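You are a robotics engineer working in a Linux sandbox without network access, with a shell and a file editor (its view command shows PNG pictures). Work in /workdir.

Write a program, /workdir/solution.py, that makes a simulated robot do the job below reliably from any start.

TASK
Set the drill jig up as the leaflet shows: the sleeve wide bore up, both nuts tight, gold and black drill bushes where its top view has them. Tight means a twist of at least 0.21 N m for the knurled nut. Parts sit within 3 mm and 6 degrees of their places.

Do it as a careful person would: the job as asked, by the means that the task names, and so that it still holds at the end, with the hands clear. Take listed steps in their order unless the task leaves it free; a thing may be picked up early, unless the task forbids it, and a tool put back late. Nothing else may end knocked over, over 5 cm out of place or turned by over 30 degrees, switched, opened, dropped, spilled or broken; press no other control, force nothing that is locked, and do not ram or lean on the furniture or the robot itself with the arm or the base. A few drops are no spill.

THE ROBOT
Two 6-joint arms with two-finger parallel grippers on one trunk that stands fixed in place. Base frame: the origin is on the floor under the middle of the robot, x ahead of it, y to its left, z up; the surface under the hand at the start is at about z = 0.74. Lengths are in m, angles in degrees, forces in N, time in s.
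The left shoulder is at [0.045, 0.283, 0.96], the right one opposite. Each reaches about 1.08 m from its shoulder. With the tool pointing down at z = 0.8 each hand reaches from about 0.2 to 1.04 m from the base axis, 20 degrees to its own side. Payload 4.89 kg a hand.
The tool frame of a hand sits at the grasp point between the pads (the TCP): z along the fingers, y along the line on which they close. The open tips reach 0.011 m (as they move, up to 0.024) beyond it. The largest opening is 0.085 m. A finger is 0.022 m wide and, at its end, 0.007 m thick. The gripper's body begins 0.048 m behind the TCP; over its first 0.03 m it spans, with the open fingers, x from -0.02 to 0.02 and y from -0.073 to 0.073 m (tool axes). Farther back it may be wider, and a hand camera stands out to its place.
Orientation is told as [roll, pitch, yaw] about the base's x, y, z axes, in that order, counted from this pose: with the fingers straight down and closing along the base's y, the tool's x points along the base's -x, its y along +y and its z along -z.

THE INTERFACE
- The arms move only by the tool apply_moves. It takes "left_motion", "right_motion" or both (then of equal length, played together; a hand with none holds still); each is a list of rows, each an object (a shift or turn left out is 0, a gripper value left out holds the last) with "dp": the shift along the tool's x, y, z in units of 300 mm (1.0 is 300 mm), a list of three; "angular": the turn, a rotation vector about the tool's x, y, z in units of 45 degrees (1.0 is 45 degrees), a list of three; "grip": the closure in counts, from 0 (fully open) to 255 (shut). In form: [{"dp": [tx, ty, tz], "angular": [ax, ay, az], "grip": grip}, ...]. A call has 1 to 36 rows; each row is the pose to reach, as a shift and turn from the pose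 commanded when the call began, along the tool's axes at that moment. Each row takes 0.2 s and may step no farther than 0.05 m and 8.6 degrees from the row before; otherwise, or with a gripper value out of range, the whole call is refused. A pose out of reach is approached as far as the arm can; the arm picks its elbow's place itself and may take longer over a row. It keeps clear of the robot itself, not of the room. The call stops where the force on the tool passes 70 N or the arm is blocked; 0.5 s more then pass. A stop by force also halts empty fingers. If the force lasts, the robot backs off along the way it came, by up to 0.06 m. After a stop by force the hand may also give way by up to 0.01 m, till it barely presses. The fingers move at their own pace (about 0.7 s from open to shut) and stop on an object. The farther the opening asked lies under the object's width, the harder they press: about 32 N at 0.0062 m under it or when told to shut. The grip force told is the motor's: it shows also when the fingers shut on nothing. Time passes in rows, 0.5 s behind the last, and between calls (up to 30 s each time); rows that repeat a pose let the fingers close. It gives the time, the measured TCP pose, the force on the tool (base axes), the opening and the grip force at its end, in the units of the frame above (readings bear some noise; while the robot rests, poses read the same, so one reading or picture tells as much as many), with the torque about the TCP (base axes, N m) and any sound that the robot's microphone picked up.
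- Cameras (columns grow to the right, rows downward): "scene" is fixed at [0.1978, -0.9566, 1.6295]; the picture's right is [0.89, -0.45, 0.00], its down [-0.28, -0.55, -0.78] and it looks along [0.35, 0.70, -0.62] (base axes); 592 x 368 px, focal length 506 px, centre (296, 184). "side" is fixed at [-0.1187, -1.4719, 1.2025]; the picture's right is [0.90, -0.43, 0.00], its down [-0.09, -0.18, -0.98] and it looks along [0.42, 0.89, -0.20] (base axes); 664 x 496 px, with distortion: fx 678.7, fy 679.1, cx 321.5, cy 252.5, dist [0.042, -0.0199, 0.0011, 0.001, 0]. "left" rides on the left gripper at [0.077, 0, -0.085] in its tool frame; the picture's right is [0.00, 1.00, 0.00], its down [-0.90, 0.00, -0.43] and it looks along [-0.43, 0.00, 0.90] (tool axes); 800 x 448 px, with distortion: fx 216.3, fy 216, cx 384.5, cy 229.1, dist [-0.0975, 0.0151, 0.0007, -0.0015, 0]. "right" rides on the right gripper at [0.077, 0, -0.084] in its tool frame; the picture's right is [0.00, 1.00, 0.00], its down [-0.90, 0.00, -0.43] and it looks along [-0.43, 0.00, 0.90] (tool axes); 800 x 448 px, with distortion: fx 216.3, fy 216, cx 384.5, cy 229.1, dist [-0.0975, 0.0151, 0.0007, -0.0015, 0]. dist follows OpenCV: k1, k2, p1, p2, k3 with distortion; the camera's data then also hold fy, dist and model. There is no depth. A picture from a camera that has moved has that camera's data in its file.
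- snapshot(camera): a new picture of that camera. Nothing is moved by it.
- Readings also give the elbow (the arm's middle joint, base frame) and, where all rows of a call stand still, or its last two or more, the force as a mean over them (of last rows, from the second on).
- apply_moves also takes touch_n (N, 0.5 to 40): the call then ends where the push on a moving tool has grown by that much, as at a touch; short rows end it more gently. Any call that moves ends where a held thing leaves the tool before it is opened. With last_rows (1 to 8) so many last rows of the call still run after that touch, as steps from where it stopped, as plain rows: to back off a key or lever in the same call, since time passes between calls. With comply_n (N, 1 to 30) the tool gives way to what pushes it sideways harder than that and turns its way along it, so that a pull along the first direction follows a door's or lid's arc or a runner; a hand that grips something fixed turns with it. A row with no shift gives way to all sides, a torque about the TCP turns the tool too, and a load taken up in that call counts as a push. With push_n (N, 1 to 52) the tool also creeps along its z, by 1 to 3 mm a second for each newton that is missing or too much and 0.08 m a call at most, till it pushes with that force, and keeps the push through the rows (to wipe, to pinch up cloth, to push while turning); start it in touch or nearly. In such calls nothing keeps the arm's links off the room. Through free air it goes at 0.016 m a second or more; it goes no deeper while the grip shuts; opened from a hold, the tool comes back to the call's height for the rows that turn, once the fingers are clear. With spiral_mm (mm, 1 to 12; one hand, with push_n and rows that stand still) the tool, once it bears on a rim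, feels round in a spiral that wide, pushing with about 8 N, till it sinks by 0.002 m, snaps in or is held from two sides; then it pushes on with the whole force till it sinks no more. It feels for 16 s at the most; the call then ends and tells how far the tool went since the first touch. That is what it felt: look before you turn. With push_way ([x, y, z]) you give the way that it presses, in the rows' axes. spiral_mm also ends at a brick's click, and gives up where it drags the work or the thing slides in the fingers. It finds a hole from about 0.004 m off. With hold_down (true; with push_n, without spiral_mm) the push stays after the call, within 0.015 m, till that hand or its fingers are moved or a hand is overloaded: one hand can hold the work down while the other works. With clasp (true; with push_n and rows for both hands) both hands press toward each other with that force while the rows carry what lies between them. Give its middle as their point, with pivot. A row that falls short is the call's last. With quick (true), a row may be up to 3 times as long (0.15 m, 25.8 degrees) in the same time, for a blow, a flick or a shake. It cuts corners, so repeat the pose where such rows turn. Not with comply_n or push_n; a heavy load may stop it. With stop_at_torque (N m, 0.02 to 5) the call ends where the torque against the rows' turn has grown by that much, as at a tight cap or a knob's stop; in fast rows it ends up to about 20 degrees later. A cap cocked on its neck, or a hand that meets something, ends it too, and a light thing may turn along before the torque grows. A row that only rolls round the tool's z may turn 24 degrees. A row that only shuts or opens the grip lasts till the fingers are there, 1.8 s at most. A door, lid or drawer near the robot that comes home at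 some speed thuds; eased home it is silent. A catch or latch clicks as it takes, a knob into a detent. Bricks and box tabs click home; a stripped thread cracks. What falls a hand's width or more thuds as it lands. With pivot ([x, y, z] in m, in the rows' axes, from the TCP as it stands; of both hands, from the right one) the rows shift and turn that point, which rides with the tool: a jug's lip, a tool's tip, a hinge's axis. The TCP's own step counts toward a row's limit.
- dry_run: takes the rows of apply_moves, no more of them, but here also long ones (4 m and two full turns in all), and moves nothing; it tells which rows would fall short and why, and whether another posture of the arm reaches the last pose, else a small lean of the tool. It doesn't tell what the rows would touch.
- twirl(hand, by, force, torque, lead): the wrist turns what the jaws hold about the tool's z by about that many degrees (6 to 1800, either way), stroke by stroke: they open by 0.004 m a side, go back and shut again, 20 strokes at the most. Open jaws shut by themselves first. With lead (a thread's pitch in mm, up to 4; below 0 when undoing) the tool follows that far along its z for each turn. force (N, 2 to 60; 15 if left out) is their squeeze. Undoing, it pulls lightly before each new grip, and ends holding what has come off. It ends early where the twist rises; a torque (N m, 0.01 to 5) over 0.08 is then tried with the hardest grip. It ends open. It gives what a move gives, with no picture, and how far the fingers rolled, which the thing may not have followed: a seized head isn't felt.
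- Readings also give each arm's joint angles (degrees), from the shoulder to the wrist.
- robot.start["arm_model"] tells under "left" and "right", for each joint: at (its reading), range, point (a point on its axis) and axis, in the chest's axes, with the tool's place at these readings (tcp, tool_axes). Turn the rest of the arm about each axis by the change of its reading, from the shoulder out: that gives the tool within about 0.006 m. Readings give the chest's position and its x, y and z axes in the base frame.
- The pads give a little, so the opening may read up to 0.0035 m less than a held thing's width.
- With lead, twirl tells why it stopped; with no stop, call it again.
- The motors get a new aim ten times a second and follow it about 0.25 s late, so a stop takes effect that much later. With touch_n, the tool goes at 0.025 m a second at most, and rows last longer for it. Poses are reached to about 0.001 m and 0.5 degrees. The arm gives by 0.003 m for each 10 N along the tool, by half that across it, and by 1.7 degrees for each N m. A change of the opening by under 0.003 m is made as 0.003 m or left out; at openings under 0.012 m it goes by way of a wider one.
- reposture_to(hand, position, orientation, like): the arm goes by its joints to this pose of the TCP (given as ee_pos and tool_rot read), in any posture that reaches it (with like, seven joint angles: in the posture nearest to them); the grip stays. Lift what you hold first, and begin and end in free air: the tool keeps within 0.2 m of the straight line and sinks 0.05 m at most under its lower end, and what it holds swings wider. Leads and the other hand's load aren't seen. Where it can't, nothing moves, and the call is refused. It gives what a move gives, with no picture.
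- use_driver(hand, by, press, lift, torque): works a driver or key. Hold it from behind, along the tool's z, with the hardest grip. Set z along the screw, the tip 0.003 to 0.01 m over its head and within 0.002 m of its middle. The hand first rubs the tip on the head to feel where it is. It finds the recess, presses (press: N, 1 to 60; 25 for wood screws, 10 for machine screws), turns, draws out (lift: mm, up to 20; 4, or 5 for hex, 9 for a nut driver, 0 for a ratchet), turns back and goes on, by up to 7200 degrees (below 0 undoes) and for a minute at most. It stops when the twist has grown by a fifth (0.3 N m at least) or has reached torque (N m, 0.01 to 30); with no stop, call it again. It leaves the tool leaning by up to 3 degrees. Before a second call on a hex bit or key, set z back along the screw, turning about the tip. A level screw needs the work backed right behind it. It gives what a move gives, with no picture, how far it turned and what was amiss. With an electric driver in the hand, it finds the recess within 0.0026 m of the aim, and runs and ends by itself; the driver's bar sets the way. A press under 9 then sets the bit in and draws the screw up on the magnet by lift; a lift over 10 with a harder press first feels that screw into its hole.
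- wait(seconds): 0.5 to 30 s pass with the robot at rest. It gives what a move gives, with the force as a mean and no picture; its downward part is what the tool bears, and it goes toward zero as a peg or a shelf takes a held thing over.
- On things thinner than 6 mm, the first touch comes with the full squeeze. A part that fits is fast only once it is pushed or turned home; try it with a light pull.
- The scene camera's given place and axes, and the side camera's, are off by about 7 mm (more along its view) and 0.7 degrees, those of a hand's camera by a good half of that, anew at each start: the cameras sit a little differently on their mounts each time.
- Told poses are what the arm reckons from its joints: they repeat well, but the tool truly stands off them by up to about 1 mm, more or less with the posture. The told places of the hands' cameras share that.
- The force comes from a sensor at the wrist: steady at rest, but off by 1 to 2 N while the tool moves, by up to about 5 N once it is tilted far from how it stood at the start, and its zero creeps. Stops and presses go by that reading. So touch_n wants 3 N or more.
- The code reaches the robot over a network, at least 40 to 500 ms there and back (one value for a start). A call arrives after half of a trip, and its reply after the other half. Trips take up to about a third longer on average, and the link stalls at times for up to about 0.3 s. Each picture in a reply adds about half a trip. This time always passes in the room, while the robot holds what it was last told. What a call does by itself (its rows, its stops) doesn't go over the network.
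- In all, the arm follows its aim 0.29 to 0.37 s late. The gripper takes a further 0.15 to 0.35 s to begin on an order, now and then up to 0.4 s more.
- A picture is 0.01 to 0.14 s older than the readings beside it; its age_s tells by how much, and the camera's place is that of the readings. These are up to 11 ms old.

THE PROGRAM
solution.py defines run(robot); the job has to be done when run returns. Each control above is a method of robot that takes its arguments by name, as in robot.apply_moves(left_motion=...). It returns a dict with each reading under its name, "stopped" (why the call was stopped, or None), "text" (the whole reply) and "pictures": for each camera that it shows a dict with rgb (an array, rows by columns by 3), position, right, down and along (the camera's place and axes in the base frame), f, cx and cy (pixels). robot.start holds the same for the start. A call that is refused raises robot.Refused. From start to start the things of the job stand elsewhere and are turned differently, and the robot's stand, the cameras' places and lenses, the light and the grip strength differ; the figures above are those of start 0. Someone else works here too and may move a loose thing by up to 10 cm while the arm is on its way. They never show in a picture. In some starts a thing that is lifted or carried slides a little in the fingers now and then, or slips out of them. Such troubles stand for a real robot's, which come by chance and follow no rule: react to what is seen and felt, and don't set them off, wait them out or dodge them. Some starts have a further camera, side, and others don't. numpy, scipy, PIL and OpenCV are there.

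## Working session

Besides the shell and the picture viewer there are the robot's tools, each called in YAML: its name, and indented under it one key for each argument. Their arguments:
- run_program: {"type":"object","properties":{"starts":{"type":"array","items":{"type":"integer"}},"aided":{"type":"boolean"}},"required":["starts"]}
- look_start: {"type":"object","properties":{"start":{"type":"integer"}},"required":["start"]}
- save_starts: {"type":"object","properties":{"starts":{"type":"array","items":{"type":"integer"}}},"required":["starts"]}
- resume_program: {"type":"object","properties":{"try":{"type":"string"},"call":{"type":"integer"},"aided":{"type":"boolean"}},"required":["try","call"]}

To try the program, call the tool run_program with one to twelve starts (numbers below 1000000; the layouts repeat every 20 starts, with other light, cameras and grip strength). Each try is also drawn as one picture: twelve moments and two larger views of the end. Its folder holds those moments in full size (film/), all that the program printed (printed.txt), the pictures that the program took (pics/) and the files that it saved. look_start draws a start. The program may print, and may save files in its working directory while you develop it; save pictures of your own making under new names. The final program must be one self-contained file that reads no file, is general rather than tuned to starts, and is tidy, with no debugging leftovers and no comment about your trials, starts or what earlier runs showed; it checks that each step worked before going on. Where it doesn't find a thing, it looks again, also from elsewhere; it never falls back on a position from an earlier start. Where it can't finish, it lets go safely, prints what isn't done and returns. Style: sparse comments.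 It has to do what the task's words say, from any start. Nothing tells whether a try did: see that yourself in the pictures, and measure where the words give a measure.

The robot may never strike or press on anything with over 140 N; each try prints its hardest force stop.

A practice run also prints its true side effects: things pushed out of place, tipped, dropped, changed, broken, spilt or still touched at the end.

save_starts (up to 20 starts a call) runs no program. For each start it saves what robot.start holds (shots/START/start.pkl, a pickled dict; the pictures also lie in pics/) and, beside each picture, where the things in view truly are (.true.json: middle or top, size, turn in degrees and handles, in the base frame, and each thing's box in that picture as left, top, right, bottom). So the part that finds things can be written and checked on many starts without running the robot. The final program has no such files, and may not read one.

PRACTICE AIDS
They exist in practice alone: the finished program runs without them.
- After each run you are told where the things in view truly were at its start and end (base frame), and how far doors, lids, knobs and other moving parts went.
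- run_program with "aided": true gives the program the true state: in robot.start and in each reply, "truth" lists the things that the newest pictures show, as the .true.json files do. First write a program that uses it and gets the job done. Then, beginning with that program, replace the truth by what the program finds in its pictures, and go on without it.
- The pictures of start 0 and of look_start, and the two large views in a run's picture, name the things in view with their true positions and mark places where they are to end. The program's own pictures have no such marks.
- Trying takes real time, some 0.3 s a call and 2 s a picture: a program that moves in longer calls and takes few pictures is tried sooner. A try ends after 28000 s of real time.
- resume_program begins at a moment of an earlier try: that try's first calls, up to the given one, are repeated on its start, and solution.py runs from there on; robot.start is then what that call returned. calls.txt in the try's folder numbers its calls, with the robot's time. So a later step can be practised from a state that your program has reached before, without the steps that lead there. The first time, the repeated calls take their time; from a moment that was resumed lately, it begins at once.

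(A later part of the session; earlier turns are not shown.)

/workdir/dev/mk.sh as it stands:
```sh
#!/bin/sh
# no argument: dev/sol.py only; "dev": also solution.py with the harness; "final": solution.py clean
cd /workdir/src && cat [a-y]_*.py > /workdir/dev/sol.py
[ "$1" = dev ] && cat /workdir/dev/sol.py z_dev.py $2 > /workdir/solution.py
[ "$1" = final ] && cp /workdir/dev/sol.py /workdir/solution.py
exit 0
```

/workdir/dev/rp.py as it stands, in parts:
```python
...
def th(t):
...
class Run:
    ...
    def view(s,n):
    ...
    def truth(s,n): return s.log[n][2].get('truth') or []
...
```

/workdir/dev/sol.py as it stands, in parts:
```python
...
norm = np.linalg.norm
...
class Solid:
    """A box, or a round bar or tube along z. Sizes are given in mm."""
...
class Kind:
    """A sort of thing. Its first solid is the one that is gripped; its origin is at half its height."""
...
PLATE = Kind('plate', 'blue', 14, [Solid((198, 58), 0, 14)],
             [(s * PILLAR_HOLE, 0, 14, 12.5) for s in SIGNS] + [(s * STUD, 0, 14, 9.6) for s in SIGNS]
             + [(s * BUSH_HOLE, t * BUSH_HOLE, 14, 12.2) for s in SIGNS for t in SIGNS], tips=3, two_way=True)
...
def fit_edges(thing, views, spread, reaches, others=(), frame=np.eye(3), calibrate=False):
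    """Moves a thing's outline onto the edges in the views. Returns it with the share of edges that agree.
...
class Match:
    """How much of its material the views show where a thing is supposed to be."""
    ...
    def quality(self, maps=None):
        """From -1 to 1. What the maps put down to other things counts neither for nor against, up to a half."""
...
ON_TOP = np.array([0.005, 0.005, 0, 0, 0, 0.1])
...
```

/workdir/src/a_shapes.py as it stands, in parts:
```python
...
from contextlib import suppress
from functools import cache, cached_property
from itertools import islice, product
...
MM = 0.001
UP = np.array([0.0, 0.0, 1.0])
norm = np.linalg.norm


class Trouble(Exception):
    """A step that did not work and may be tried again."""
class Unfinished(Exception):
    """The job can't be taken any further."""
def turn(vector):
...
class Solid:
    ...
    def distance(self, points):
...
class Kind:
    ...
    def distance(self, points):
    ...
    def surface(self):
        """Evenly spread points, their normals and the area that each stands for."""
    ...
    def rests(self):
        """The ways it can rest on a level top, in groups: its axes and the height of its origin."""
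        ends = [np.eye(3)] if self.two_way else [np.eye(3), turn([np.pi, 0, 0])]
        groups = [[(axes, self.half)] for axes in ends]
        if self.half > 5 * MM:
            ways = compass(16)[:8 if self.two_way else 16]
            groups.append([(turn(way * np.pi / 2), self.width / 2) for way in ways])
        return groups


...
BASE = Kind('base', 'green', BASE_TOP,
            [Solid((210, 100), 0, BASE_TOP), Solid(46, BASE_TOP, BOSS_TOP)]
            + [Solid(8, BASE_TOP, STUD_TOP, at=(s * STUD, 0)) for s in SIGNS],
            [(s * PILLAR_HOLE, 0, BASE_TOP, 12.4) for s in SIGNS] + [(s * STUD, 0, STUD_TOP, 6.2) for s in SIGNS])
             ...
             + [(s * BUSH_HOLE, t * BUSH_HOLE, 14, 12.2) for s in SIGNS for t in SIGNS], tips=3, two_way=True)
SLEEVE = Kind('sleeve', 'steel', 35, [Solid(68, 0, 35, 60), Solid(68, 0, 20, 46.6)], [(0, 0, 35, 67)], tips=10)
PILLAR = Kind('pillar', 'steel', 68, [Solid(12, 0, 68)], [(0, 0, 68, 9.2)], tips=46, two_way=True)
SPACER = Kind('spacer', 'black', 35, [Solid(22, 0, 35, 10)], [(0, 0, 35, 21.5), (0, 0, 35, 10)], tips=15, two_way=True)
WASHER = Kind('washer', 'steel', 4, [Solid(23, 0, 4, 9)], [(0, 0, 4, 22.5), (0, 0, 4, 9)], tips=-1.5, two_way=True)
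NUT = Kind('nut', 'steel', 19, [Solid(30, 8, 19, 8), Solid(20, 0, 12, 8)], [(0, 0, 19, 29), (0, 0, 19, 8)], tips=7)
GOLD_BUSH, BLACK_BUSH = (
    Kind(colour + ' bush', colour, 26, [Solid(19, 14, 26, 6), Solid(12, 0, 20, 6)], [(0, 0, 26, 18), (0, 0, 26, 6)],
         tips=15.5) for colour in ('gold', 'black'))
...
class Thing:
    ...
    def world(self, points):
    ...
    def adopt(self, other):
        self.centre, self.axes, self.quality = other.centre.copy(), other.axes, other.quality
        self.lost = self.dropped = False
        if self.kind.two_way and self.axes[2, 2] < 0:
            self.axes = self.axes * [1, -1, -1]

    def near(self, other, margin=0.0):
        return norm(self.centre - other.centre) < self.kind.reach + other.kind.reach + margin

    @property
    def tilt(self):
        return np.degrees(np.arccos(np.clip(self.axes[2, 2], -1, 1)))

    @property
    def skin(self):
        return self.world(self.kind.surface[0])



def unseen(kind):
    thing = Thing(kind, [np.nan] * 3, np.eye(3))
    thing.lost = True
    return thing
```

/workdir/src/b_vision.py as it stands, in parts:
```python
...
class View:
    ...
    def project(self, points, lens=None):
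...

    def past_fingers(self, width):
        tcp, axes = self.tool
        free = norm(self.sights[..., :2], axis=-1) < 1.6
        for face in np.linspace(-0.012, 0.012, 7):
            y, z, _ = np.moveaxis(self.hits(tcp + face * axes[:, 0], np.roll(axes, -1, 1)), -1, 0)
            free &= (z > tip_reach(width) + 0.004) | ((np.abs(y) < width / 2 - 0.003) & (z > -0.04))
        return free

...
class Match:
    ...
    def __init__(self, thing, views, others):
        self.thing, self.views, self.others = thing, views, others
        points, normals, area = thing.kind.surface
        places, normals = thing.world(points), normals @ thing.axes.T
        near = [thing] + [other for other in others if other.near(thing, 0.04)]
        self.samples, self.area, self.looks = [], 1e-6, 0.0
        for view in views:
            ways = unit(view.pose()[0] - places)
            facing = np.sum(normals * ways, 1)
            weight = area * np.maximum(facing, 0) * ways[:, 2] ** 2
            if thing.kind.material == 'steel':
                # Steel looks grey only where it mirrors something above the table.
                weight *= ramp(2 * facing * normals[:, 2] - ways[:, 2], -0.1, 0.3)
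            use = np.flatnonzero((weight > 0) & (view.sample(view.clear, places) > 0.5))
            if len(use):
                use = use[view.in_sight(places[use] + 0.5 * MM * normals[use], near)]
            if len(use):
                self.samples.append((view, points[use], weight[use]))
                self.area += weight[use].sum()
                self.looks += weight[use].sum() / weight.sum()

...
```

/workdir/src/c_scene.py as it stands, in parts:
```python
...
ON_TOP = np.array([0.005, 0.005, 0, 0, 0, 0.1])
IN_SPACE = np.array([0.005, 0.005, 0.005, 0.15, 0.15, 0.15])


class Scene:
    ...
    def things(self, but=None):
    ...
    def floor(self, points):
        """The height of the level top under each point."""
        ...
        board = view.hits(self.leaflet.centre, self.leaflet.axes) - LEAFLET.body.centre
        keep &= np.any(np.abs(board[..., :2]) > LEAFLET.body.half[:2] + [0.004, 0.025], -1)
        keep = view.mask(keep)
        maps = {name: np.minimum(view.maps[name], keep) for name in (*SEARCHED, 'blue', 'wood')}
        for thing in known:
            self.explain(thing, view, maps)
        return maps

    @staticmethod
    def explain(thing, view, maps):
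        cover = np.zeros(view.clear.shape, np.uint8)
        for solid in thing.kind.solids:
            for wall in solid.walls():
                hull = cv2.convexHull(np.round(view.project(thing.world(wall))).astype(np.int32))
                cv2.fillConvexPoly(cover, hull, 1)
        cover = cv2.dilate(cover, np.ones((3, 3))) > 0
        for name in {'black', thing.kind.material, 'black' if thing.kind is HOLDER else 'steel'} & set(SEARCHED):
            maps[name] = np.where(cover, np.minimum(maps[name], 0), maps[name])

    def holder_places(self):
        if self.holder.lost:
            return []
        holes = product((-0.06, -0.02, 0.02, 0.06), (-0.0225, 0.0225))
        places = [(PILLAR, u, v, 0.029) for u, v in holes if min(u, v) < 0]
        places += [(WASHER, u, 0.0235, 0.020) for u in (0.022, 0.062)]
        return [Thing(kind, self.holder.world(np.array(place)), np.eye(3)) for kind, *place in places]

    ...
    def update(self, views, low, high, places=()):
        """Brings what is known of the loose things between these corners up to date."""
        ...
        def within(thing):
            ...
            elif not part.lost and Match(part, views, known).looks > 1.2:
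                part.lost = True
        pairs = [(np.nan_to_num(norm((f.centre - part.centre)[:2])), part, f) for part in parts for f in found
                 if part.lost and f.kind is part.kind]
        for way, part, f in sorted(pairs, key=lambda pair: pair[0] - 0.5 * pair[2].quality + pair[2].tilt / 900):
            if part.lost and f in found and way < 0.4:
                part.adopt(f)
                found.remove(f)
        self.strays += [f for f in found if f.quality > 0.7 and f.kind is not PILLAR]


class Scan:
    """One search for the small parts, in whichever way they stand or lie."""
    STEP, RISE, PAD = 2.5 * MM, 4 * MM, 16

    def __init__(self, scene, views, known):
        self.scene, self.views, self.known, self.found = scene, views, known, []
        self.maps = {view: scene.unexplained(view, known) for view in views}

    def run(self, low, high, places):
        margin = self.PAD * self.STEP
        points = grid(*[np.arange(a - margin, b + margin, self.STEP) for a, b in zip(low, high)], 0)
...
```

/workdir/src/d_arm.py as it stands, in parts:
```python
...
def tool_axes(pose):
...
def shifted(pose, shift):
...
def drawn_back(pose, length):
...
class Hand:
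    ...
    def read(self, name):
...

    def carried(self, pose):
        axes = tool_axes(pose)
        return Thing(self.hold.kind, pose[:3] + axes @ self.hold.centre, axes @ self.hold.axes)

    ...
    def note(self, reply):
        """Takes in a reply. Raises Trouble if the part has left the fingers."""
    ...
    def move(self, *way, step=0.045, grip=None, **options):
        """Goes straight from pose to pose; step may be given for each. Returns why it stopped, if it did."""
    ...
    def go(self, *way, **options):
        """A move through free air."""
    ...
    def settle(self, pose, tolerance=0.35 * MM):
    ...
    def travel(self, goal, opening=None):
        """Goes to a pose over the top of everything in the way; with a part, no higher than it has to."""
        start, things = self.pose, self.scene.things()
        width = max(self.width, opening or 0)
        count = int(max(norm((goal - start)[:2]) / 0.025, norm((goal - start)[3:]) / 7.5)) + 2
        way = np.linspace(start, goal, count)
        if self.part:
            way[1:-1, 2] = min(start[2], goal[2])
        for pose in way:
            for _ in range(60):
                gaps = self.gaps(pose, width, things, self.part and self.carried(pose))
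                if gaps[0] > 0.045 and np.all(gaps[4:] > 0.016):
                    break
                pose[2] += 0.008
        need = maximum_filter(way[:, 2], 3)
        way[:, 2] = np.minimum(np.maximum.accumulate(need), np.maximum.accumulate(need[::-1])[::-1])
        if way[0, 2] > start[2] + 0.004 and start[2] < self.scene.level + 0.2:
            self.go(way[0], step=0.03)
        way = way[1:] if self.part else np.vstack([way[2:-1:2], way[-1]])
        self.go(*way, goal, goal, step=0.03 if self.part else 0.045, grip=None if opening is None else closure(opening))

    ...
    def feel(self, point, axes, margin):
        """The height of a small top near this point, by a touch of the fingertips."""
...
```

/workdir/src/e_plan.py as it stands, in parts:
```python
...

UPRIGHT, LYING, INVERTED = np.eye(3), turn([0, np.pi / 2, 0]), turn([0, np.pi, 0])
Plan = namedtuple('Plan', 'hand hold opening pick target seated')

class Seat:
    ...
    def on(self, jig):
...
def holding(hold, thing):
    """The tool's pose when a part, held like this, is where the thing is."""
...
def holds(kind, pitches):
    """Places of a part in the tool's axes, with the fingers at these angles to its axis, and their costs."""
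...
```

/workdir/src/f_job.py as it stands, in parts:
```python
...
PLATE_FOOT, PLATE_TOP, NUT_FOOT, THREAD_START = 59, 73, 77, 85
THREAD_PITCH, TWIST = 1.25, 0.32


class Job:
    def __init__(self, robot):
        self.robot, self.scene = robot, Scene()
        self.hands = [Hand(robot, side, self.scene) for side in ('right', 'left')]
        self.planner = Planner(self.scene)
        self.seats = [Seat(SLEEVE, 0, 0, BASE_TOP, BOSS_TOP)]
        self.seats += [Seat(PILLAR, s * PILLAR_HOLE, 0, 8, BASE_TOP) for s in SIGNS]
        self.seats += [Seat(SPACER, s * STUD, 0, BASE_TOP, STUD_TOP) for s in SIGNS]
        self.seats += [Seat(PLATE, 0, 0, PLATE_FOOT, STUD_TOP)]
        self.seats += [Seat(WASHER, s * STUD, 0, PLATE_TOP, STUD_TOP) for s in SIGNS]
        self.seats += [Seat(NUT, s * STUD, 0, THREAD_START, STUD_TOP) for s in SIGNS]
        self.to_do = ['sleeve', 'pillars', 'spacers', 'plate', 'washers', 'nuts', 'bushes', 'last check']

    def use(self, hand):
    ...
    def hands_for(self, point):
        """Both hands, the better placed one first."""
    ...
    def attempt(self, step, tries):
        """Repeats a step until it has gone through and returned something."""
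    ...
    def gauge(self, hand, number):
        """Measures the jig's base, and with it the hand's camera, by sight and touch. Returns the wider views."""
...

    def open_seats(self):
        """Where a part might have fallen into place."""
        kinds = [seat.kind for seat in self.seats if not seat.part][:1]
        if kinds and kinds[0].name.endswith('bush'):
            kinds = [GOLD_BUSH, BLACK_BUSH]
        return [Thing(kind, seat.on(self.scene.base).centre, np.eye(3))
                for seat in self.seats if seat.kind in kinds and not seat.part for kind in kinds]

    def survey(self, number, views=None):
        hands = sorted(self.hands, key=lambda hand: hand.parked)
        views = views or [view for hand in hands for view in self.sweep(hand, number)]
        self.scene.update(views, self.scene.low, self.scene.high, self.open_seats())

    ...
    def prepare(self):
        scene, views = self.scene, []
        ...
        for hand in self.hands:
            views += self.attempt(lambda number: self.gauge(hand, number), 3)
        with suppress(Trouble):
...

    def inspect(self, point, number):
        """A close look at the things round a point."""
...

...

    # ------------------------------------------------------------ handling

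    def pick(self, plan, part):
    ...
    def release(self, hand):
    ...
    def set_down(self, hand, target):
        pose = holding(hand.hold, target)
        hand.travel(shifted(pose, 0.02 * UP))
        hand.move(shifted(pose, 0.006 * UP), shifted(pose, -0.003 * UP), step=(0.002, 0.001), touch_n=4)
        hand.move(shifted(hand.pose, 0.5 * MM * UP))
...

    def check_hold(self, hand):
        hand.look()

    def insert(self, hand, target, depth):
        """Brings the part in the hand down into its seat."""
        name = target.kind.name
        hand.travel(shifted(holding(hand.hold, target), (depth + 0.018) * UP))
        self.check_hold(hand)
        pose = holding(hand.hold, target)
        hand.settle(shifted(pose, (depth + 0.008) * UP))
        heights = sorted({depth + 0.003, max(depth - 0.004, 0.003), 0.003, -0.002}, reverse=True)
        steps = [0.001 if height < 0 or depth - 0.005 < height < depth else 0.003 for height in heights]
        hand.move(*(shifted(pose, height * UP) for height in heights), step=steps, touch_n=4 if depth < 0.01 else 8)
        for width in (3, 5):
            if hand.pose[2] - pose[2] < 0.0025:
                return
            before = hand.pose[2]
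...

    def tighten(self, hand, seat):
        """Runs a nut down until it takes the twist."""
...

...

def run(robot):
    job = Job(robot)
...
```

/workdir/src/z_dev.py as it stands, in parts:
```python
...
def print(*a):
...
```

```bash
cd /workdir/dev; cat > t3.py <<'E'
from rp import *
NAME={'sleeve': 'undrilled steel sleeve', 'pillar': 'guide pillar', 'spacer': 'spacer', 'washer': 'thick washer', 'nut': 'knurled nut','gold bush': 'drill bush', 'black bush': 'drill bush', 'holder': 'jig parts holder', 'plate': 'jig plate'}
def true(R,n,T):
    c=[t for t in R.truth(n) if t['name']==NAME[T.kind.name]]
    return min(c,key=lambda t:norm(T.centre-t['centre'])) if c else None
if __name__=='__main__':
  out={}
  for name in sys.argv[1:]:
    R=Run(name)
    for e in R.ev:
        if e[0]!='hold': continue
        n=e[1][0]; T=th(e[2]); v=R.view(n); A=v.tool[1]; t=true(R,n,T)
        sp=[.002,0,.005,0,.04,0] if T.kind is not PLATE else [.006,0,.006,0,.1,0]
        sp=np.array(sp); sp[1]=.0007
        fit,share=fit_edges(T,[v],sp,(8,5,3,2,1.5),frame=A)
        q=Match(T,[v],[]).quality(); q2=Match(fit,[v],[]).quality()
        out.setdefault(T.kind.name,[]).append(f'{name[4:]:8s}{n:4d} share{share:.2f} q{q:.2f}>{q2:.2f} fit{np.round((fit.centre-T.centre)@A*1e3,1)} tilt{fit.tilt:.1f}  true{np.round((t["centre"]-T.centre)@A*1e3,1)} {t["tilt"]}')
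  for k in out: print(k); print('\n'.join(out[k]))
E
python3 t3.py 007_start0 007_start1 007_start14 007_start15
```

```text
sleeve
start0    67 share0.72 q0.76>0.85 fit[-0.4  0.4  2.8] tilt0.2  true[-1.7  0.1  3. ] 1
start1    66 share0.83 q0.90>0.92 fit[-0.8 -0.2  1.1] tilt0.2  true[-0.8 -0.5 -0.2] 0
start14   70 share0.82 q0.88>0.94 fit[-0.6  0.2  0.4] tilt0.2  true[-1.  -0.5 -0.8] 0
start15   67 share0.73 q0.88>0.88 fit[-0.8  0.1  1.3] tilt0.5  true[-1.2  0.3 -0.1] 0
pillar
start0    94 share0.38 q0.95>0.95 fit[-0.   0.   0.3] tilt0.0  true[0.2 0.1 0.1] 0
start0   114 share0.25 q0.94>0.95 fit[-0.1 -0.  -0.1] tilt0.3  true[ 0.2  0.4 -0.2] 0
start1    86 share0.50 q0.78>0.86 fit[ 0.  -0.   0.5] tilt0.3  true[0.8 0.2 0.3] 1
start1   105 share0.38 q0.91>0.92 fit[-0.  -0.1 -0. ] tilt0.2  true[-0.1  0.4 -0.1] 0
start14   94 share0.25 q0.94>0.93 fit[-0.1 -0.   0. ] tilt0.1  true[-1.   1.  -0.5] 0
start14  115 share0.50 q0.96>0.96 fit[-0.1 -0.   0.1] tilt0.3  true[-0.3  0.9 -0.5] 0
start15   88 share0.38 q0.91>0.87 fit[-0.1  0.1 -0.1] tilt0.6  true[-0.7  0.4  0.1] 0
start15  108 share0.50 q0.92>0.91 fit[-0.1  0.1 -0.1] tilt0.5  true[-0.6 -0.4 -0.4] 0
spacer
start0   134 share0.59 q0.94>0.96 fit[ 0.1 -0.1 -0.7] tilt0.5  true[-1.2 -0.9 -0.2] 0
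start0   153 share0.52 q0.95>0.95 fit[ 0.1 -0.2  0. ] tilt0.6  true[-0.6 -0.5 -0.2] 0
start1   129 share0.64 q0.95>0.96 fit[-0.1 -0.  -0.9] tilt0.3  true[-0.8 -0.2 -0.1] 0
start1   151 share0.64 q0.95>0.97 fit[-0.2  0.1 -0.4] tilt0.4  true[-1.   0.5 -0.5] 1
start14  139 share0.67 q0.96>0.96 fit[ 0.1 -0.3  0.2] tilt0.4  true[-0.4 -0.2 -1.3] 0
start14  162 share0.63 q0.95>0.95 fit[-0.1 -0.3  0. ] tilt0.2  true[-0.7  0.1 -0.8] 0
start15  142 share0.89 q0.88>0.87 fit[-0.4  0.5  1. ] tilt1.1  true[-0.3  0.  -0.1] 0
start15  167 share0.57 q0.96>0.95 fit[ 0.2 -0.   0.1] tilt0.3  true[-1.4  0.6  0.1] 0
plate
start0   174 share0.19 q-0.42>-0.45 fit[ 2.5 -0.7 -1. ] tilt8.0  true[-70.1   0.3  26.5] 20
start0   206 share0.85 q0.83>0.84 fit[0.4 0.3 0.2] tilt0.3  true[0.3 0.1 0.2] 0
start1   173 share0.77 q0.83>0.85 fit[-0.4 -0.   0.4] tilt0.4  true[-0.5 -0.1 -0.5] 0
start14  182 share0.78 q0.84>0.84 fit[ 1.1 -0.7  0.2] tilt0.4  true[ 0.7  0.3 -1.3] 1
start15  186 share0.89 q0.85>0.86 fit[0.  0.  0.3] tilt0.5  true[-0.5  0.  -0.2] 0
washer
start0   227 share0.86 q0.97>0.97 fit[ 0.3  0.3 -0.8] tilt1.1  true[-1.1 -0.  -0.4] 1
start0   249 share0.90 q0.97>0.97 fit[ 0.4  0.3 -0.8] tilt0.6  true[-0.8  0.7 -0.2] 0
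start1   196 share0.93 q0.83>0.83 fit[ 0.  -0.2 -0.8] tilt0.4  true[-0.3 -0.6  0.3] 1
start1   217 share0.96 q0.80>0.93 fit[-0.4 -0.  -2. ] tilt0.7  true[-0.6 -0.3  0. ] 1
start14  204 share0.93 q0.96>0.97 fit[ 0.4  0.3 -0.8] tilt0.7  true[-0.3 -0.2 -0.6] 1
start14  226 share0.89 q0.96>0.97 fit[ 0.3  0.3 -0.7] tilt0.5  true[-0.9 -0.1 -0.9] 1
start15  209 share0.90 q0.96>0.97 fit[0.3 0.2 0.1] tilt0.1  true[ 0.2  0.3 -0.4] 1
start15  230 share0.81 q0.98>0.98 fit[ 0.4 -0.   0.6] tilt0.6  true[ 0.3 -0.8  0.7] 0
nut
start0   269 share0.86 q0.94>0.95 fit[-0.4 -0.   0.4] tilt0.8  true[ 0.1  0.4 -0.4] 0
start0   323 share0.77 q0.93>0.94 fit[ 0.3  0.  -0.3] tilt0.1  true[-0.4  0.9  0. ] 0
start1   238 share0.89 q0.95>0.95 fit[-0.5 -0.3  0.7] tilt0.9  true[ 0.2 -0.6 -0.8] 1
start1   263 share0.89 q0.96>0.95 fit[-0.5 -0.5  0.5] tilt0.9  true[ 0.3 -0.6  0. ] 0
start14  246 share0.79 q0.97>0.96 fit[ 0.3  0.2 -0.6] tilt0.1  true[-1.4  0.3 -1.5] 0
start14  271 share0.83 q0.91>0.94 fit[0.1 0.4 0.4] tilt0.1  true[-0.9  0.  -0.4] 1
start15  248 share0.94 q0.93>0.94 fit[ 0.4  0.3 -0.2] tilt0.5  true[-0.1 -0.1 -0.6] 1
start15  274 share0.89 q0.95>0.96 fit[ 0.6  0.2 -0.3] tilt0.5  true[-0.6 -0.  -0.9] 1
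black bush
start0   360 share0.56 q0.44>0.48 fit[-0.2  0.2 -0.3] tilt0.8  true[-1.   0.2 -0.5] 1
start0   426 share0.30 q0.20>0.23 fit[-0.5 -0.  -2. ] tilt0.6  true[ 0.4 -0.6  4.7] 2
start1   352 share0.50 q0.70>0.67 fit[0.4 0.2 0.2] tilt0.2  true[ 0.6 -0.6  0. ] 0
start1   413 share0.38 q0.40>0.39 fit[0.1 0.  0.4] tilt0.4  true[0.2 0.2 0.1] 0
start14  307 share0.50 q0.73>0.65 fit[0.2 0.2 1. ] tilt0.2  true[-0.2  0.8 -0.8] 0
start14  371 share0.58 q0.31>0.29 fit[0.1 0.2 0.6] tilt0.4  true[-1.   1.1 -0.6] 1
start15  311 share0.67 q0.56>0.53 fit[ 0.1 -0.1  0.4] tilt0.1  true[-1.1  0.3  0.2] 0
start15  414 share0.65 q0.26>0.24 fit[ 0.2 -0.1  0.7] tilt0.3  true[-0.6  0.3 -0.4] 0
gold bush
start0   383 share0.87 q0.61>0.57 fit[ 0.2 -0.1  0.4] tilt0.2  true[-0.2  0.4  0.4] 0
start0   405 share0.75 q0.33>0.31 fit[ 0.1 -0.   0.3] tilt0.4  true[-0.9  0.1 -0.3] 1
start1   370 share0.88 q0.62>0.59 fit[ 0.  -0.3  0.2] tilt0.2  true[-0.7 -0.2  0.1] 0
start1   392 share0.92 q0.29>0.29 fit[ 0.1 -0.3  0.3] tilt0.1  true[-0.7  0.2  0.3] 1
start14  327 share0.78 q0.47>0.48 fit[ 0.   0.3 -0.2] tilt0.4  true[-0.6 -0.4 -0.2] 1
start14  349 share0.29 q0.30>0.30 fit[-0.5 -0.2 -1.9] tilt0.2  true[ 0.  -0.1 -0.4] 0
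start15  371 share0.62 q0.57>0.54 fit[ 0.1 -0.   0.4] tilt0.1  true[ 0.7 -0.3 -0.2] 0
start15  392 share0.71 q0.21>0.19 fit[0.2 0.  0.4] tilt0.3  true[-0.4 -0.2  0.2] 0
```

```bash
cd /workdir; ls -l --time-style=full-iso runs/007_start*/{solution.py,notes.txt,film.png} runs/007_start*/pics/000_scene.png | cut -c30-; cd dev; python3 - <<'E'
from t3 import *
import sol
for circles in ([(0,0,35,67)],[(0,0,35,67),(0,0,20,46.6)],[(0,0,35,67),(0,0,20,47.4)],[(0,0,35,66),(0,0,20,47.4)],[(0,0,20,47.4)],[(0,0,35,67),(0,0,35,61),(0,0,20,47.4)]):
  K=Kind('sleeve','steel',35,[Solid(68,0,35,60),Solid(68,0,20,46.6)],circles,tips=10)
  D=Kind('sleeve','steel',35,[Solid(68,0,35,60),Solid(68,15,35,46.6)],[(0,0,35,67),(0,0,35,47.4)],tips=10)
  print(circles)
  for name in ('007_start0','007_start1','007_start14','007_start15'):
    R=Run(name); o=''
    for e in R.ev:
        if e[0]!='sighted' or e[2][0]!='sleeve': continue
        T=th(e[2]); T.kind=K; v=R.view(e[1]); fit,share=fit_edges(T,[v],ON_TOP,(4,2,1.5))
        T.kind=D; _,s2=fit_edges(T,[v],ON_TOP,(4,2,1.5))
        o+=f' | {np.round((fit.centre-T.centre)@v.tool[1]*1e3,1)[:2]} true{np.round((true(R,e[1],T)["centre"]-T.centre)@v.tool[1]*1e3,1)[:2]} {share:.2f} inv {s2:.2f}'
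    print(o)
E
```

```text
375 1970-01-01 00:00:00.000000000 +0000 runs/007_start0/film.png
946 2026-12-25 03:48:45.021683718 +0000 runs/007_start0/notes.txt
385 1970-01-01 00:00:00.000000000 +0000 runs/007_start0/pics/000_scene.png
857 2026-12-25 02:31:49.543422180 +0000 runs/007_start0/solution.py
974 1970-01-01 00:00:00.000000000 +0000 runs/007_start1/film.png
956 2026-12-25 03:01:44.548285272 +0000 runs/007_start1/notes.txt
709 1970-01-01 00:00:00.000000000 +0000 runs/007_start1/pics/000_scene.png
857 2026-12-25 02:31:50.721716846 +0000 runs/007_start1/solution.py
358 1970-01-01 00:00:00.000000000 +0000 runs/007_start14/film.png
339 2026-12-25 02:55:57.151088070 +0000 runs/007_start14/notes.txt
757 1970-01-01 00:00:00.000000000 +0000 runs/007_start14/pics/000_scene.png
857 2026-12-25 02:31:45.625526312 +0000 runs/007_start14/solution.py
414 1970-01-01 00:00:00.000000000 +0000 runs/007_start15/film.png
052 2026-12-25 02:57:01.818377792 +0000 runs/007_start15/notes.txt
802 1970-01-01 00:00:00.000000000 +0000 runs/007_start15/pics/000_scene.png
857 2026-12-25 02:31:49.321312669 +0000 runs/007_start15/solution.py
[(0, 0, 35, 67)]
 | [1.6 0.2] true[ 0.1 -0.2] 0.73 inv 0.38 | [1.1 0.5] true[0.1 0.2] 0.71 inv 0.55
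 | [1.1 0.6] true[0.6 0.5] 0.81 inv 0.44 | [1.2 0.3] true[0.3 0.1] 0.69 inv 0.55
 | [1.  0.4] true[-0.  -0.4] 0.83 inv 0.50 | [0.4 0.7] true[ 0.2 -0.4] 0.79 inv 0.55
 | [ 1.2 -0.5] true[ 0.5 -0.7] 0.73 inv 0.43 | [0.9 0.5] true[-0.6 -0.8] 0.67 inv 0.51
[(0, 0, 35, 67), (0, 0, 20, 46.6)]
 | [-0.4  0.2] true[ 0.1 -0.2] 0.80 inv 0.38 | [0.3 0.1] true[0.1 0.2] 0.55 inv 0.55
 | [-0.3  0.4] true[0.6 0.5] 0.80 inv 0.44 | [-0.2 -0.3] true[0.3 0.1] 0.89 inv 0.55
 | [-0.4 -0.1] true[-0.  -0.4] 0.92 inv 0.50 | [-0.7 -0. ] true[ 0.2 -0.4] 0.79 inv 0.55
 | [-0.9 -0.9] true[ 0.5 -0.7] 0.86 inv 0.43 | [-0.5 -0. ] true[-0.6 -0.8] 0.85 inv 0.51
[(0, 0, 35, 67), (0, 0, 20, 47.4)]
 | [0.4 0.1] true[ 0.1 -0.2] 0.62 inv 0.38 | [0.5 0.3] true[0.1 0.2] 0.46 inv 0.55
 | [0.6 0.6] true[0.6 0.5] 0.51 inv 0.44 | [ 0.5 -0.1] true[0.3 0.1] 0.55 inv 0.55
 | [-0.2 -0.1] true[-0.  -0.4] 0.67 inv 0.50 | [-0.6 -0. ] true[ 0.2 -0.4] 0.73 inv 0.55
 | [-0.8 -0.9] true[ 0.5 -0.7] 0.86 inv 0.43 | [-0.5  0. ] true[-0.6 -0.8] 0.78 inv 0.51
[(0, 0, 35, 66), (0, 0, 20, 47.4)]
 | [1.5 0.6] true[ 0.1 -0.2] 0.54 inv 0.38 | [-0.4 -0.2] true[0.1 0.2] 0.54 inv 0.55
 | [1.  0.7] true[0.6 0.5] 0.61 inv 0.44 | [-0.5 -0.2] true[0.3 0.1] 0.56 inv 0.55
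 | [0.8 0.4] true[-0.  -0.4] 0.62 inv 0.50 | [-0.8  0.1] true[ 0.2 -0.4] 0.65 inv 0.55
 | [-1.1 -0.9] true[ 0.5 -0.7] 0.68 inv 0.43 | [0.7 0.6] true[-0.6 -0.8] 0.58 inv 0.51
[(0, 0, 20, 47.4)]
 | [-0.6  0.2] true[ 0.1 -0.2] 0.90 inv 0.38 | [-0.4 -0.3] true[0.1 0.2] 1.00 inv 0.55
 | [-0.7  0.5] true[0.6 0.5] 0.94 inv 0.44 | [-0.6 -0.3] true[0.3 0.1] 0.85 inv 0.55
 | [-0.8 -0.1] true[-0.  -0.4] 0.98 inv 0.50 | [-0.9 -0.1] true[ 0.2 -0.4] 1.00 inv 0.55
 | [-1.  -0.9] true[ 0.5 -0.7] 1.00 inv 0.43 | [-0.6 -0. ] true[-0.6 -0.8] 1.00 inv 0.51
[(0, 0, 35, 67), (0, 0, 35, 61), (0, 0, 20, 47.4)]
 | [-0.4  0.2] true[ 0.1 -0.2] 0.65 inv 0.38 | [-0.5 -0.3] true[0.1 0.2] 0.75 inv 0.55
 | [-0.6  0.4] true[0.6 0.5] 0.71 inv 0.44 | [-0.4 -0.3] true[0.3 0.1] 0.79 inv 0.55
 | [-0.5 -0.1] true[-0.  -0.4] 0.72 inv 0.50 | [-0.8 -0. ] true[ 0.2 -0.4] 0.69 inv 0.55
 | [-1.  -0.9] true[ 0.5 -0.7] 0.72 inv 0.43 | [-0.8 -0.1] true[-0.6 -0.8] 0.76 inv 0.51
```

```bash
cd /workdir/src; python3 - <<'E'
import re
def sub(f,a,b,n=1):
    s=open(f).read(); assert s.count(a)>=1,(f,a); open(f,'w').write(s.replace(a,b) if n==0 else s.replace(a,b,n))
sub('a_shapes.py',"""SLEEVE = Kind('sleeve', 'steel', 35, [Solid(68, 0, 35, 60), Solid(68, 0, 20, 46.6)], [(0, 0, 35, 67)], tips=10)
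""","""SLEEVE = Kind('sleeve', 'steel', 35, [Solid(68, 0, 35, 60), Solid(68, 0, 20, 46.6)],
              [(0, 0, 35, 67), (0, 0, 20, 46.6)], tips=10)
UPTURNED_SLEEVE = Kind('sleeve', 'steel', 35, [Solid(68, 0, 35, 60), Solid(68, 15, 35, 46.6)],
                       [(0, 0, 35, 67), (0, 0, 35, 46.6)])
""")
sub('a_shapes.py',"""        return self.world(self.kind.surface[0])



def""","""        return self.world(self.kind.surface[0])

    @property
    def walls(self):
        return [self.world(wall) for solid in self.kind.solids for wall in solid.walls()]


def""")
sub('a_shapes.py',"""UP = np.array([0.0, 0.0, 1.0])
""","""UP = np.array([0.0, 0.0, 1.0])
UPRIGHT, LYING, INVERTED = np.eye(3), np.array([[0.0, 0, 1], [0, 1, 0], [-1, 0, 0]]), np.diag([-1.0, 1, -1])
""")
sub('e_plan.py',"UPRIGHT, LYING, INVERTED = np.eye(3), turn([0, np.pi / 2, 0]), turn([0, np.pi, 0])\n","")
sub('a_shapes.py',"ends = [np.eye(3)] if self.two_way else [np.eye(3), turn([np.pi, 0, 0])]","ends = [UPRIGHT] if self.two_way else [UPRIGHT, INVERTED]")
sub('b_vision.py',"""    def past_fingers(self, width):""","""    def cover(self, shapes):
        \"\"\"The pixels of these convex point sets.\"\"\"
        cover = np.zeros(self.clear.shape, np.uint8)
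        for points in shapes:
            cv2.fillConvexPoly(cover, cv2.convexHull(np.round(self.project(points)).astype(np.int32)), 1)
        return cv2.dilate(cover, np.ones((3, 3))) > 0

    def past_fingers(self, width):""")
sub('b_vision.py',"""        self.samples, self.area, self.looks = [], 1e-6, 0.0
""","""        on_jig = any(other.kind in (BASE, PLATE) and other.distance(thing.centre) < thing.kind.half + 0.004
                     for other in near[1:])
        self.samples, self.area, self.looks = [], 1e-6, 0.0
""")
sub('b_vision.py',"""            if thing.kind.material == 'steel':
                # Steel looks grey only where it mirrors something above the table.
""","""            if thing.kind.material == 'steel' or on_jig:
                # Metal takes on the colour of what it mirrors below it.
""")
sub('c_scene.py',"""    @staticmethod
    def explain(thing, view, maps):
        cover = np.zeros(view.clear.shape, np.uint8)
        for solid in thing.kind.solids:
            for wall in solid.walls():
                hull = cv2.convexHull(np.round(view.project(thing.world(wall))).astype(np.int32))
                cv2.fillConvexPoly(cover, hull, 1)
        cover = cv2.dilate(cover, np.ones((3, 3))) > 0
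""","""    def explain(self, thing, view, maps):
        cover = view.cover(thing.walls)
        for plate in self.fitted:
            if plate.kind is PLATE and plate.near(thing):
                # What is under the plate explains nothing on top of it.
                top = np.array([-np.inf, -np.inf, plate.centre[2] + PLATE.half])
                cover &= ~view.cover([np.maximum(np.vstack(plate.walls), top)])
                cover |= view.cover(np.maximum(wall, top) for wall in thing.walls if wall[:, 2].max() > top[2] + MM)
""")
sub('c_scene.py',"""        self.strays += [f for f in found if f.quality > 0.7 and f.kind is not PILLAR]
""","""        self.strays += [f for f in found if f.quality > 0.7 and f.kind is not PILLAR]
        for part in self.loose:
            if part.kind is SLEEVE and not part.lost and within(part) and abs(part.axes[2, 2]) > 0.97:
                self.tell_ends(part, views)

    @staticmethod
    def tell_ends(sleeve, views):
        \"\"\"Tells by the height of the narrow bore's rim which end of the standing sleeve is up.\"\"\"
        wide, narrow = (fit_edges(Thing(kind, sleeve.centre, UPRIGHT), views, ON_TOP, (3, 2, 1.5))[1]
                        for kind in (SLEEVE, UPTURNED_SLEEVE))
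        if abs(wide - narrow) > 0.1:
            sleeve.axes = UPRIGHT if wide > narrow else INVERTED
""")
sub('c_scene.py',"""IN_SPACE = np.array([0.005, 0.005, 0.005, 0.15, 0.15, 0.15])
""","""IN_SPACE = np.array([0.005, 0.005, 0.005, 0.15, 0.15, 0.15])
IN_FINGERS = np.array([0.006, 0.0007, 0.006, 0, 0.1, 0])
""")
sub('c_scene.py',"self.holder.world(np.array(place)), np.eye(3))","self.holder.world(np.array(place)), UPRIGHT)")
sub('d_arm.py',"""    def carried(self, pose):""","""    @property
    def headroom(self):
        \"\"\"The long plate is carried higher, for it may swing in the fingers.\"\"\"
        return 0.03 if self.part and self.part.kind is PLATE else 0.0

    def carried(self, pose):""")
sub('d_arm.py',"""        if self.part:
            way[1:-1, 2] = min(start[2], goal[2])
""","""        if self.part:
            way[1:, 2] = min(start[2], goal[2] - self.headroom)
""")
sub('d_arm.py',"""        need = maximum_filter(way[:, 2], 3)
""","""        need = maximum_filter(way[:, 2], 3) + self.headroom
        need[-1] = max(need[-1], goal[2])
""")
E
python3 - <<'E'
f='/workdir/src/f_job.py'
s=open(f).read()
def sub(a,b):
    global s
    assert s.count(a)==1,a; s=s.replace(a,b)
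def between(a,b,new):
    global s
    i=s.index(a); j=s.index(b,i); s=s[:i]+new+s[j:]
sub("""        self.to_do = ['sleeve', 'pillars', 'spacers', 'plate', 'washers', 'nuts', 'bushes', 'last check']
""","")
sub("""THREAD_PITCH, TWIST = 1.25, 0.32
""","""THREAD_PITCH, RUN_DOWN = 1.25, (THREAD_START - NUT_FOOT) * MM
TWISTS = (0.32, 0.32, 0.32, 0.32, 0.28, 0.25)
""")
between("    def open_seats(self):","    def survey(self","""    def open_seats(self):
        \"\"\"Where a part might be in place already.\"\"\"
        seats = [seat for seat in self.seats if not seat.part]
        kinds = (GOLD_BUSH, BLACK_BUSH) if seats[0].kind in (GOLD_BUSH, BLACK_BUSH) else (seats[0].kind,)
        return [Thing(kind, seat.on(self.scene.base).centre - depth * UP, UPRIGHT)
                for seat in seats if seat.kind in kinds
                for kind in kinds for depth in ((0, RUN_DOWN) if kind is NUT else (0,))]

""")
between("    def inspect(self, point, number):","    # ------------------------------------------------------------ handling",'''    def close_views(self, point, number):
        hand = self.hands_for(point)[0]
        yaw = (0, 30, -30, 60, -60)[number % 5]
        height = max(0.2, self.scene.floor(point) - self.scene.level + 0.17)
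        offsets = ((-0.035, 0.07), (-0.035, -0.07), (-0.12, 0), (-0.1, -0.15), (0.03, -0.17), (-0.16, -0.08))
        places = [(point + turn(np.radians(yaw) * UP) @ [ahead, out * hand.outward, 0])[:2] for ahead, out in offsets]
        places[:2] = sorted(places[:2], key=lambda place: norm(place - hand.pose[:2]))
        views = self.views(hand, [(*place, height, yaw) for place in places], 2)
        if len(views) < 2:
            raise Trouble('there is no room for a close look')
        return views

    def locate(self, seat, number):
        """The loose part for this seat, seen just now from near by."""
        goal, surveys = seat.on(self.scene.base).centre, 0
        for look in range(number, number + 10):
            parts = [part for part in self.scene.loose if part.kind is seat.kind]
            part = min(parts, key=lambda p: (p.lost and not p.dropped, not p.dropped, norm(p.centre - goal)))
            if not part.lost or part.dropped:
                point, part.dropped = part.centre, False
                self.scene.update(self.close_views(point, look), point[:2] - 0.12, point[:2] + 0.12, self.open_seats())
                if not part.lost and norm((part.centre - point)[:2]) < 0.04:
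                    return part
            elif surveys < 5:
                surveys += 1
                self.survey(number + surveys)
            else:
                raise Unfinished(f'a {seat.kind.name} is not to be found')
        raise Trouble(f'the {seat.kind.name} is not clear from near by')

    def sighted(self, part, view):
        """The part where this picture shows it, if that is about where it is expected."""
        others = [other for other in self.scene.things(part) if other.near(part, 0.05)]
        quality = Match(part, [view], others).quality()
        if part.tilt > 10 and part.kind is not PLATE:
            return part if quality > 0.2 else None
        fit, share = fit_edges(part, [view], ON_TOP, (4, 2, 1.5), others)
        if norm(fit.centre - part.centre) < 0.004 and share > 0.5 and quality > 0:
            return fit
        return part if quality > 0.55 else None

''')
sub("""        hand.travel(shifted(pose, 0.02 * UP))
        hand.move(shifted(pose, 0.006""","""        hand.travel(shifted(pose, (0.02 + hand.headroom) * UP))
        hand.move(shifted(pose, 0.006""")
between("    def check_hold(self, hand):","        pose = holding(hand.hold, target)\n        hand.settle(shifted(pose, (depth",'''    def check_hold(self, hand):
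        """Looks whether the plate has slid or swung in the fingers."""
        view, held, axes = hand.look(), hand.carried(hand.pose), tool_axes(hand.pose)
        fit, share = fit_edges(held, [view], IN_FINGERS, (12, 8, 5, 3, 2, 1.5), frame=axes)
        if share > 0.55 and norm(fit.skin - held.skin, axis=1).max() > 0.002:
            hand.hold = Thing(PLATE, (fit.centre - hand.pose[:3]) @ axes, axes.T @ fit.axes)
        if fit.tilt > 5 if share > 0.55 else Match(held, [view], ()).quality() < 0.6:
            raise Trouble('the plate has slid in the fingers')

    def insert(self, hand, target, depth):
        """Brings the part in the hand down into its seat."""
        name = target.kind.name
        hand.travel(shifted(holding(hand.hold, target), (depth + 0.018 + hand.headroom) * UP))
        if target.kind is PLATE:
            self.check_hold(hand)
''')
between("    def tighten(self, hand, seat):","def run(robot):",'''    def feel_nut(self, hand, seat):
        """How far the nut stands above where it is when run right down."""
        top = seat.on(self.use(hand).jig).centre + (NUT.half - RUN_DOWN) * UP
        proud = hand.feel(top, hand.jig.axes, 0.016) - top[2]
        if proud < -0.0025:
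            raise Trouble('the nut is not on its stud')
        return proud

    def reach_round_nut(self, hand, seat, proud):
        hand.hold = next(holds(NUT, [0]))[1]
        pose = holding(hand.hold, Thing(NUT, seat.on(hand.jig).centre + (proud - RUN_DOWN) * UP, UPRIGHT))
        self.use(hand).travel(drawn_back(pose, 0.03), NUT.width + 0.012)
        hand.settle(drawn_back(pose, 0.025))
        if hand.move(pose, step=0.003, touch_n=6):
            raise Trouble('a finger met something beside the nut')

    def twist(self, hand, force):
        """Turns the nut between the fingers until it takes the twist."""
        hand.part = None
        for torque in TWISTS:
            stop = hand.note(self.robot.twirl(hand=hand.side, by=1080, force=force, torque=torque, lead=THREAD_PITCH))
            if 'rose to the torque' in (stop or ''):
                return hand.go(shifted(hand.pose, 0.04 * UP), step=0.01)
        raise Trouble('the nut does not get tight')

    def undo(self, hand, nut):
        for _ in range(3):
            hand.note(self.robot.twirl(hand=hand.side, by=-1080, force=40, lead=-THREAD_PITCH))
            if abs(hand.width - NUT.width) < 0.004:
                hand.part, nut.lost = nut, True
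                return

    def tighten(self, hand, seat, nut):
        """Runs a nut down and feels whether it has come all the way; one that has jammed is taken off again."""
        nut.adopt(seat.on(self.scene.base))
        nut.dropped = True
        if not hand.part:
            self.reach_round_nut(hand, seat, self.feel_nut(hand, seat))
        self.twist(hand, 15)
        proud = self.feel_nut(hand, seat)
        if proud > 0.0025:
            self.reach_round_nut(hand, seat, proud)
            self.undo(hand, nut)
            raise Trouble(f'the nut jammed {proud / MM:.0f} mm too high')
        nut.centre[2] -= RUN_DOWN
        for other in self.seats:
            if other.kind is NUT and other.part:
                self.reach_round_nut(hand, other, 0)
                self.twist(hand, 40)
        nut.dropped = False

    def fill(self, seat, number):
        """One step toward having a part in this seat. True once it is there."""
        scene = self.scene
        part = self.locate(seat, number)
        offset = part.centre - seat.on(scene.base).centre
        hand = self.hands_for(part.centre)[0]
        if norm(offset[:2]) > 0.004 or not -0.01 < offset[2] < 0.004 or part.tilt > 5:
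            plan = self.planner.plan(self.hands_for(part.centre), part, seat)
            hand = plan.hand
            self.pick(plan, part)
            if not plan.seated:
                self.set_down(hand, plan.target)
                return False
            self.insert(hand, plan.target, seat.depth)
            if seat.kind is not NUT:
                self.release(hand)
                part.adopt(plan.target)
                if not self.sighted(part, hand.look()):
                    part.lost = part.dropped = True
                    raise Trouble(f'the {seat.kind.name} is not in its seat')
        if seat.kind is NUT:
            self.tighten(hand, seat, part)
        else:
            part.adopt(seat.on(scene.base))
        scene.loose.remove(part)
        scene.fitted.append(part)
        seat.part = part
        return True

    def look_over(self, number):
        """A last look from above. A seat whose nut or bush doesn't show counts as open again."""
        scene = self.scene
        views = self.close_views(scene.base.centre, number)
        for seat in self.seats:
            if seat.kind in (NUT, GOLD_BUSH, BLACK_BUSH) and not any(self.sighted(seat.part, view) for view in views):
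                print(f'A {seat.kind.name} does not show in its seat.')
                scene.fitted.remove(seat.part)
                scene.loose.append(seat.part)
                seat.part.dropped, seat.part = True, None
        return True

    def run(self):
        self.prepare()
        for _ in range(2):
            for seat in self.seats:
                if not seat.part:
                    self.attempt(partial(self.fill, seat), 14)
            self.attempt(self.look_over, 3)
            if all(seat.part for seat in self.seats):
                return
        raise Unfinished("the last look doesn't show every part in its seat")


''')
sub("self.attempt(lambda number: self.gauge(hand, number), 3)","self.attempt(partial(self.gauge, hand), 3)")
open(f,'w').write(s)
f='/workdir/src/a_shapes.py'
s=open(f).read(); sub("from functools import cache, cached_property","from functools import cache, cached_property, partial"); open(f,'w').write(s)
E
cd /workdir; dev/mk.sh; cd dev; python3 t2.py 007_start0 007_start1 2>&1 | grep -v table; cat > t4.py <<'E'
from t3 import *
import time
def replay(R,e,show=True):
    _,ns,low,high,places,before,after=e
    S=scene(before); vs=[R.view(n) for n in ns]; t0=time.time()
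    S.update(vs,low,high,[th(p) for p in places])
    truth=[t for n in ns for t in R.truth(n)]
    o=''
    for p in S.loose:
        c=[t for t in truth if t['name']==NAME[p.kind.name]]
        if p.lost: o+=f' | {p.kind.name} LOST'; continue
        if not np.all((p.centre[:2]>low)&(p.centre[:2]<high)): continue
        t=min(c,key=lambda t:norm(p.centre-t['centre'])) if c else None
        if not t: o+=f' | {p.kind.name} ?'; continue
        err=norm(p.centre-t['centre'])*1e3; dt=abs(p.tilt-t['tilt']); dt=min(dt,abs(180-dt)) if not p.kind.two_way else min(dt,abs(180-p.tilt-t['tilt']))
        if show or err>2.5 or abs(p.tilt-t['tilt'])>8 and not(p.kind.two_way and dt<8): o+=f' | {p.kind.name} {err:.1f}mm t{p.tilt:.0f}/{t["tilt"]} q{p.quality:.2f}'
    o+=''.join(f' STRAY {p.kind.name} {np.round(p.centre,3)}' for p in S.strays)
    return S,vs,o
if __name__=='__main__':
    R=Run(sys.argv[1]); a,b=int(sys.argv[2]),int(sys.argv[3])
    for e in R.ev:
        if e[0]=='update' and a<=e[1][-1]<=b:
            S,vs,o=replay(R,e,len(sys.argv)>4)
            if o: print(e[1][-1],len(vs),o)
E
python3 t4.py 007_start0 430 500 1
```

```text
007_start0 76 sleeve seat q0.99 looks0.80 share0.53 [0.3 1.1 0. ]
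007_start0 139 spacer seat q1.00 looks0.84 share0.59 [ 0.4 -0.5  0. ]
007_start0 159 spacer seat q0.98 looks0.84 share0.67 [ 0.6 -0.7  0. ]
007_start0 368 black bush seat q0.96 looks1.00 share0.76 [0.4 0.5 0. ]
007_start0 434 black bush seat q0.76 looks0.09 share0.63 [0.6 0.6 0. ]
007_start1 72 sleeve seat q0.89 looks1.00 share0.50 [-0.2  1.   0. ]
007_start1 136 spacer seat q1.00 looks0.82 share0.64 [-0.2 -0.   0. ]
007_start1 158 spacer seat q1.00 looks0.85 share0.66 [0.4 0.4 0. ]
007_start1 357 black bush seat q0.97 looks1.00 share0.68 [ 0.8 -0.3  0. ]
007_start1 420 black bush seat q0.99 looks1.00 share0.59 [-0.2 -0.1  0. ]
441 2  | black bush 0.5mm t0/0 q0.97
459 8  | black bush 0.6mm t0/0 q0.86
477 8  | black bush 1.2mm t0/0 q0.91 STRAY washer [0.941 0.451 0.753]
495 8  | black bush 0.3mm t0/0 q0.87
```

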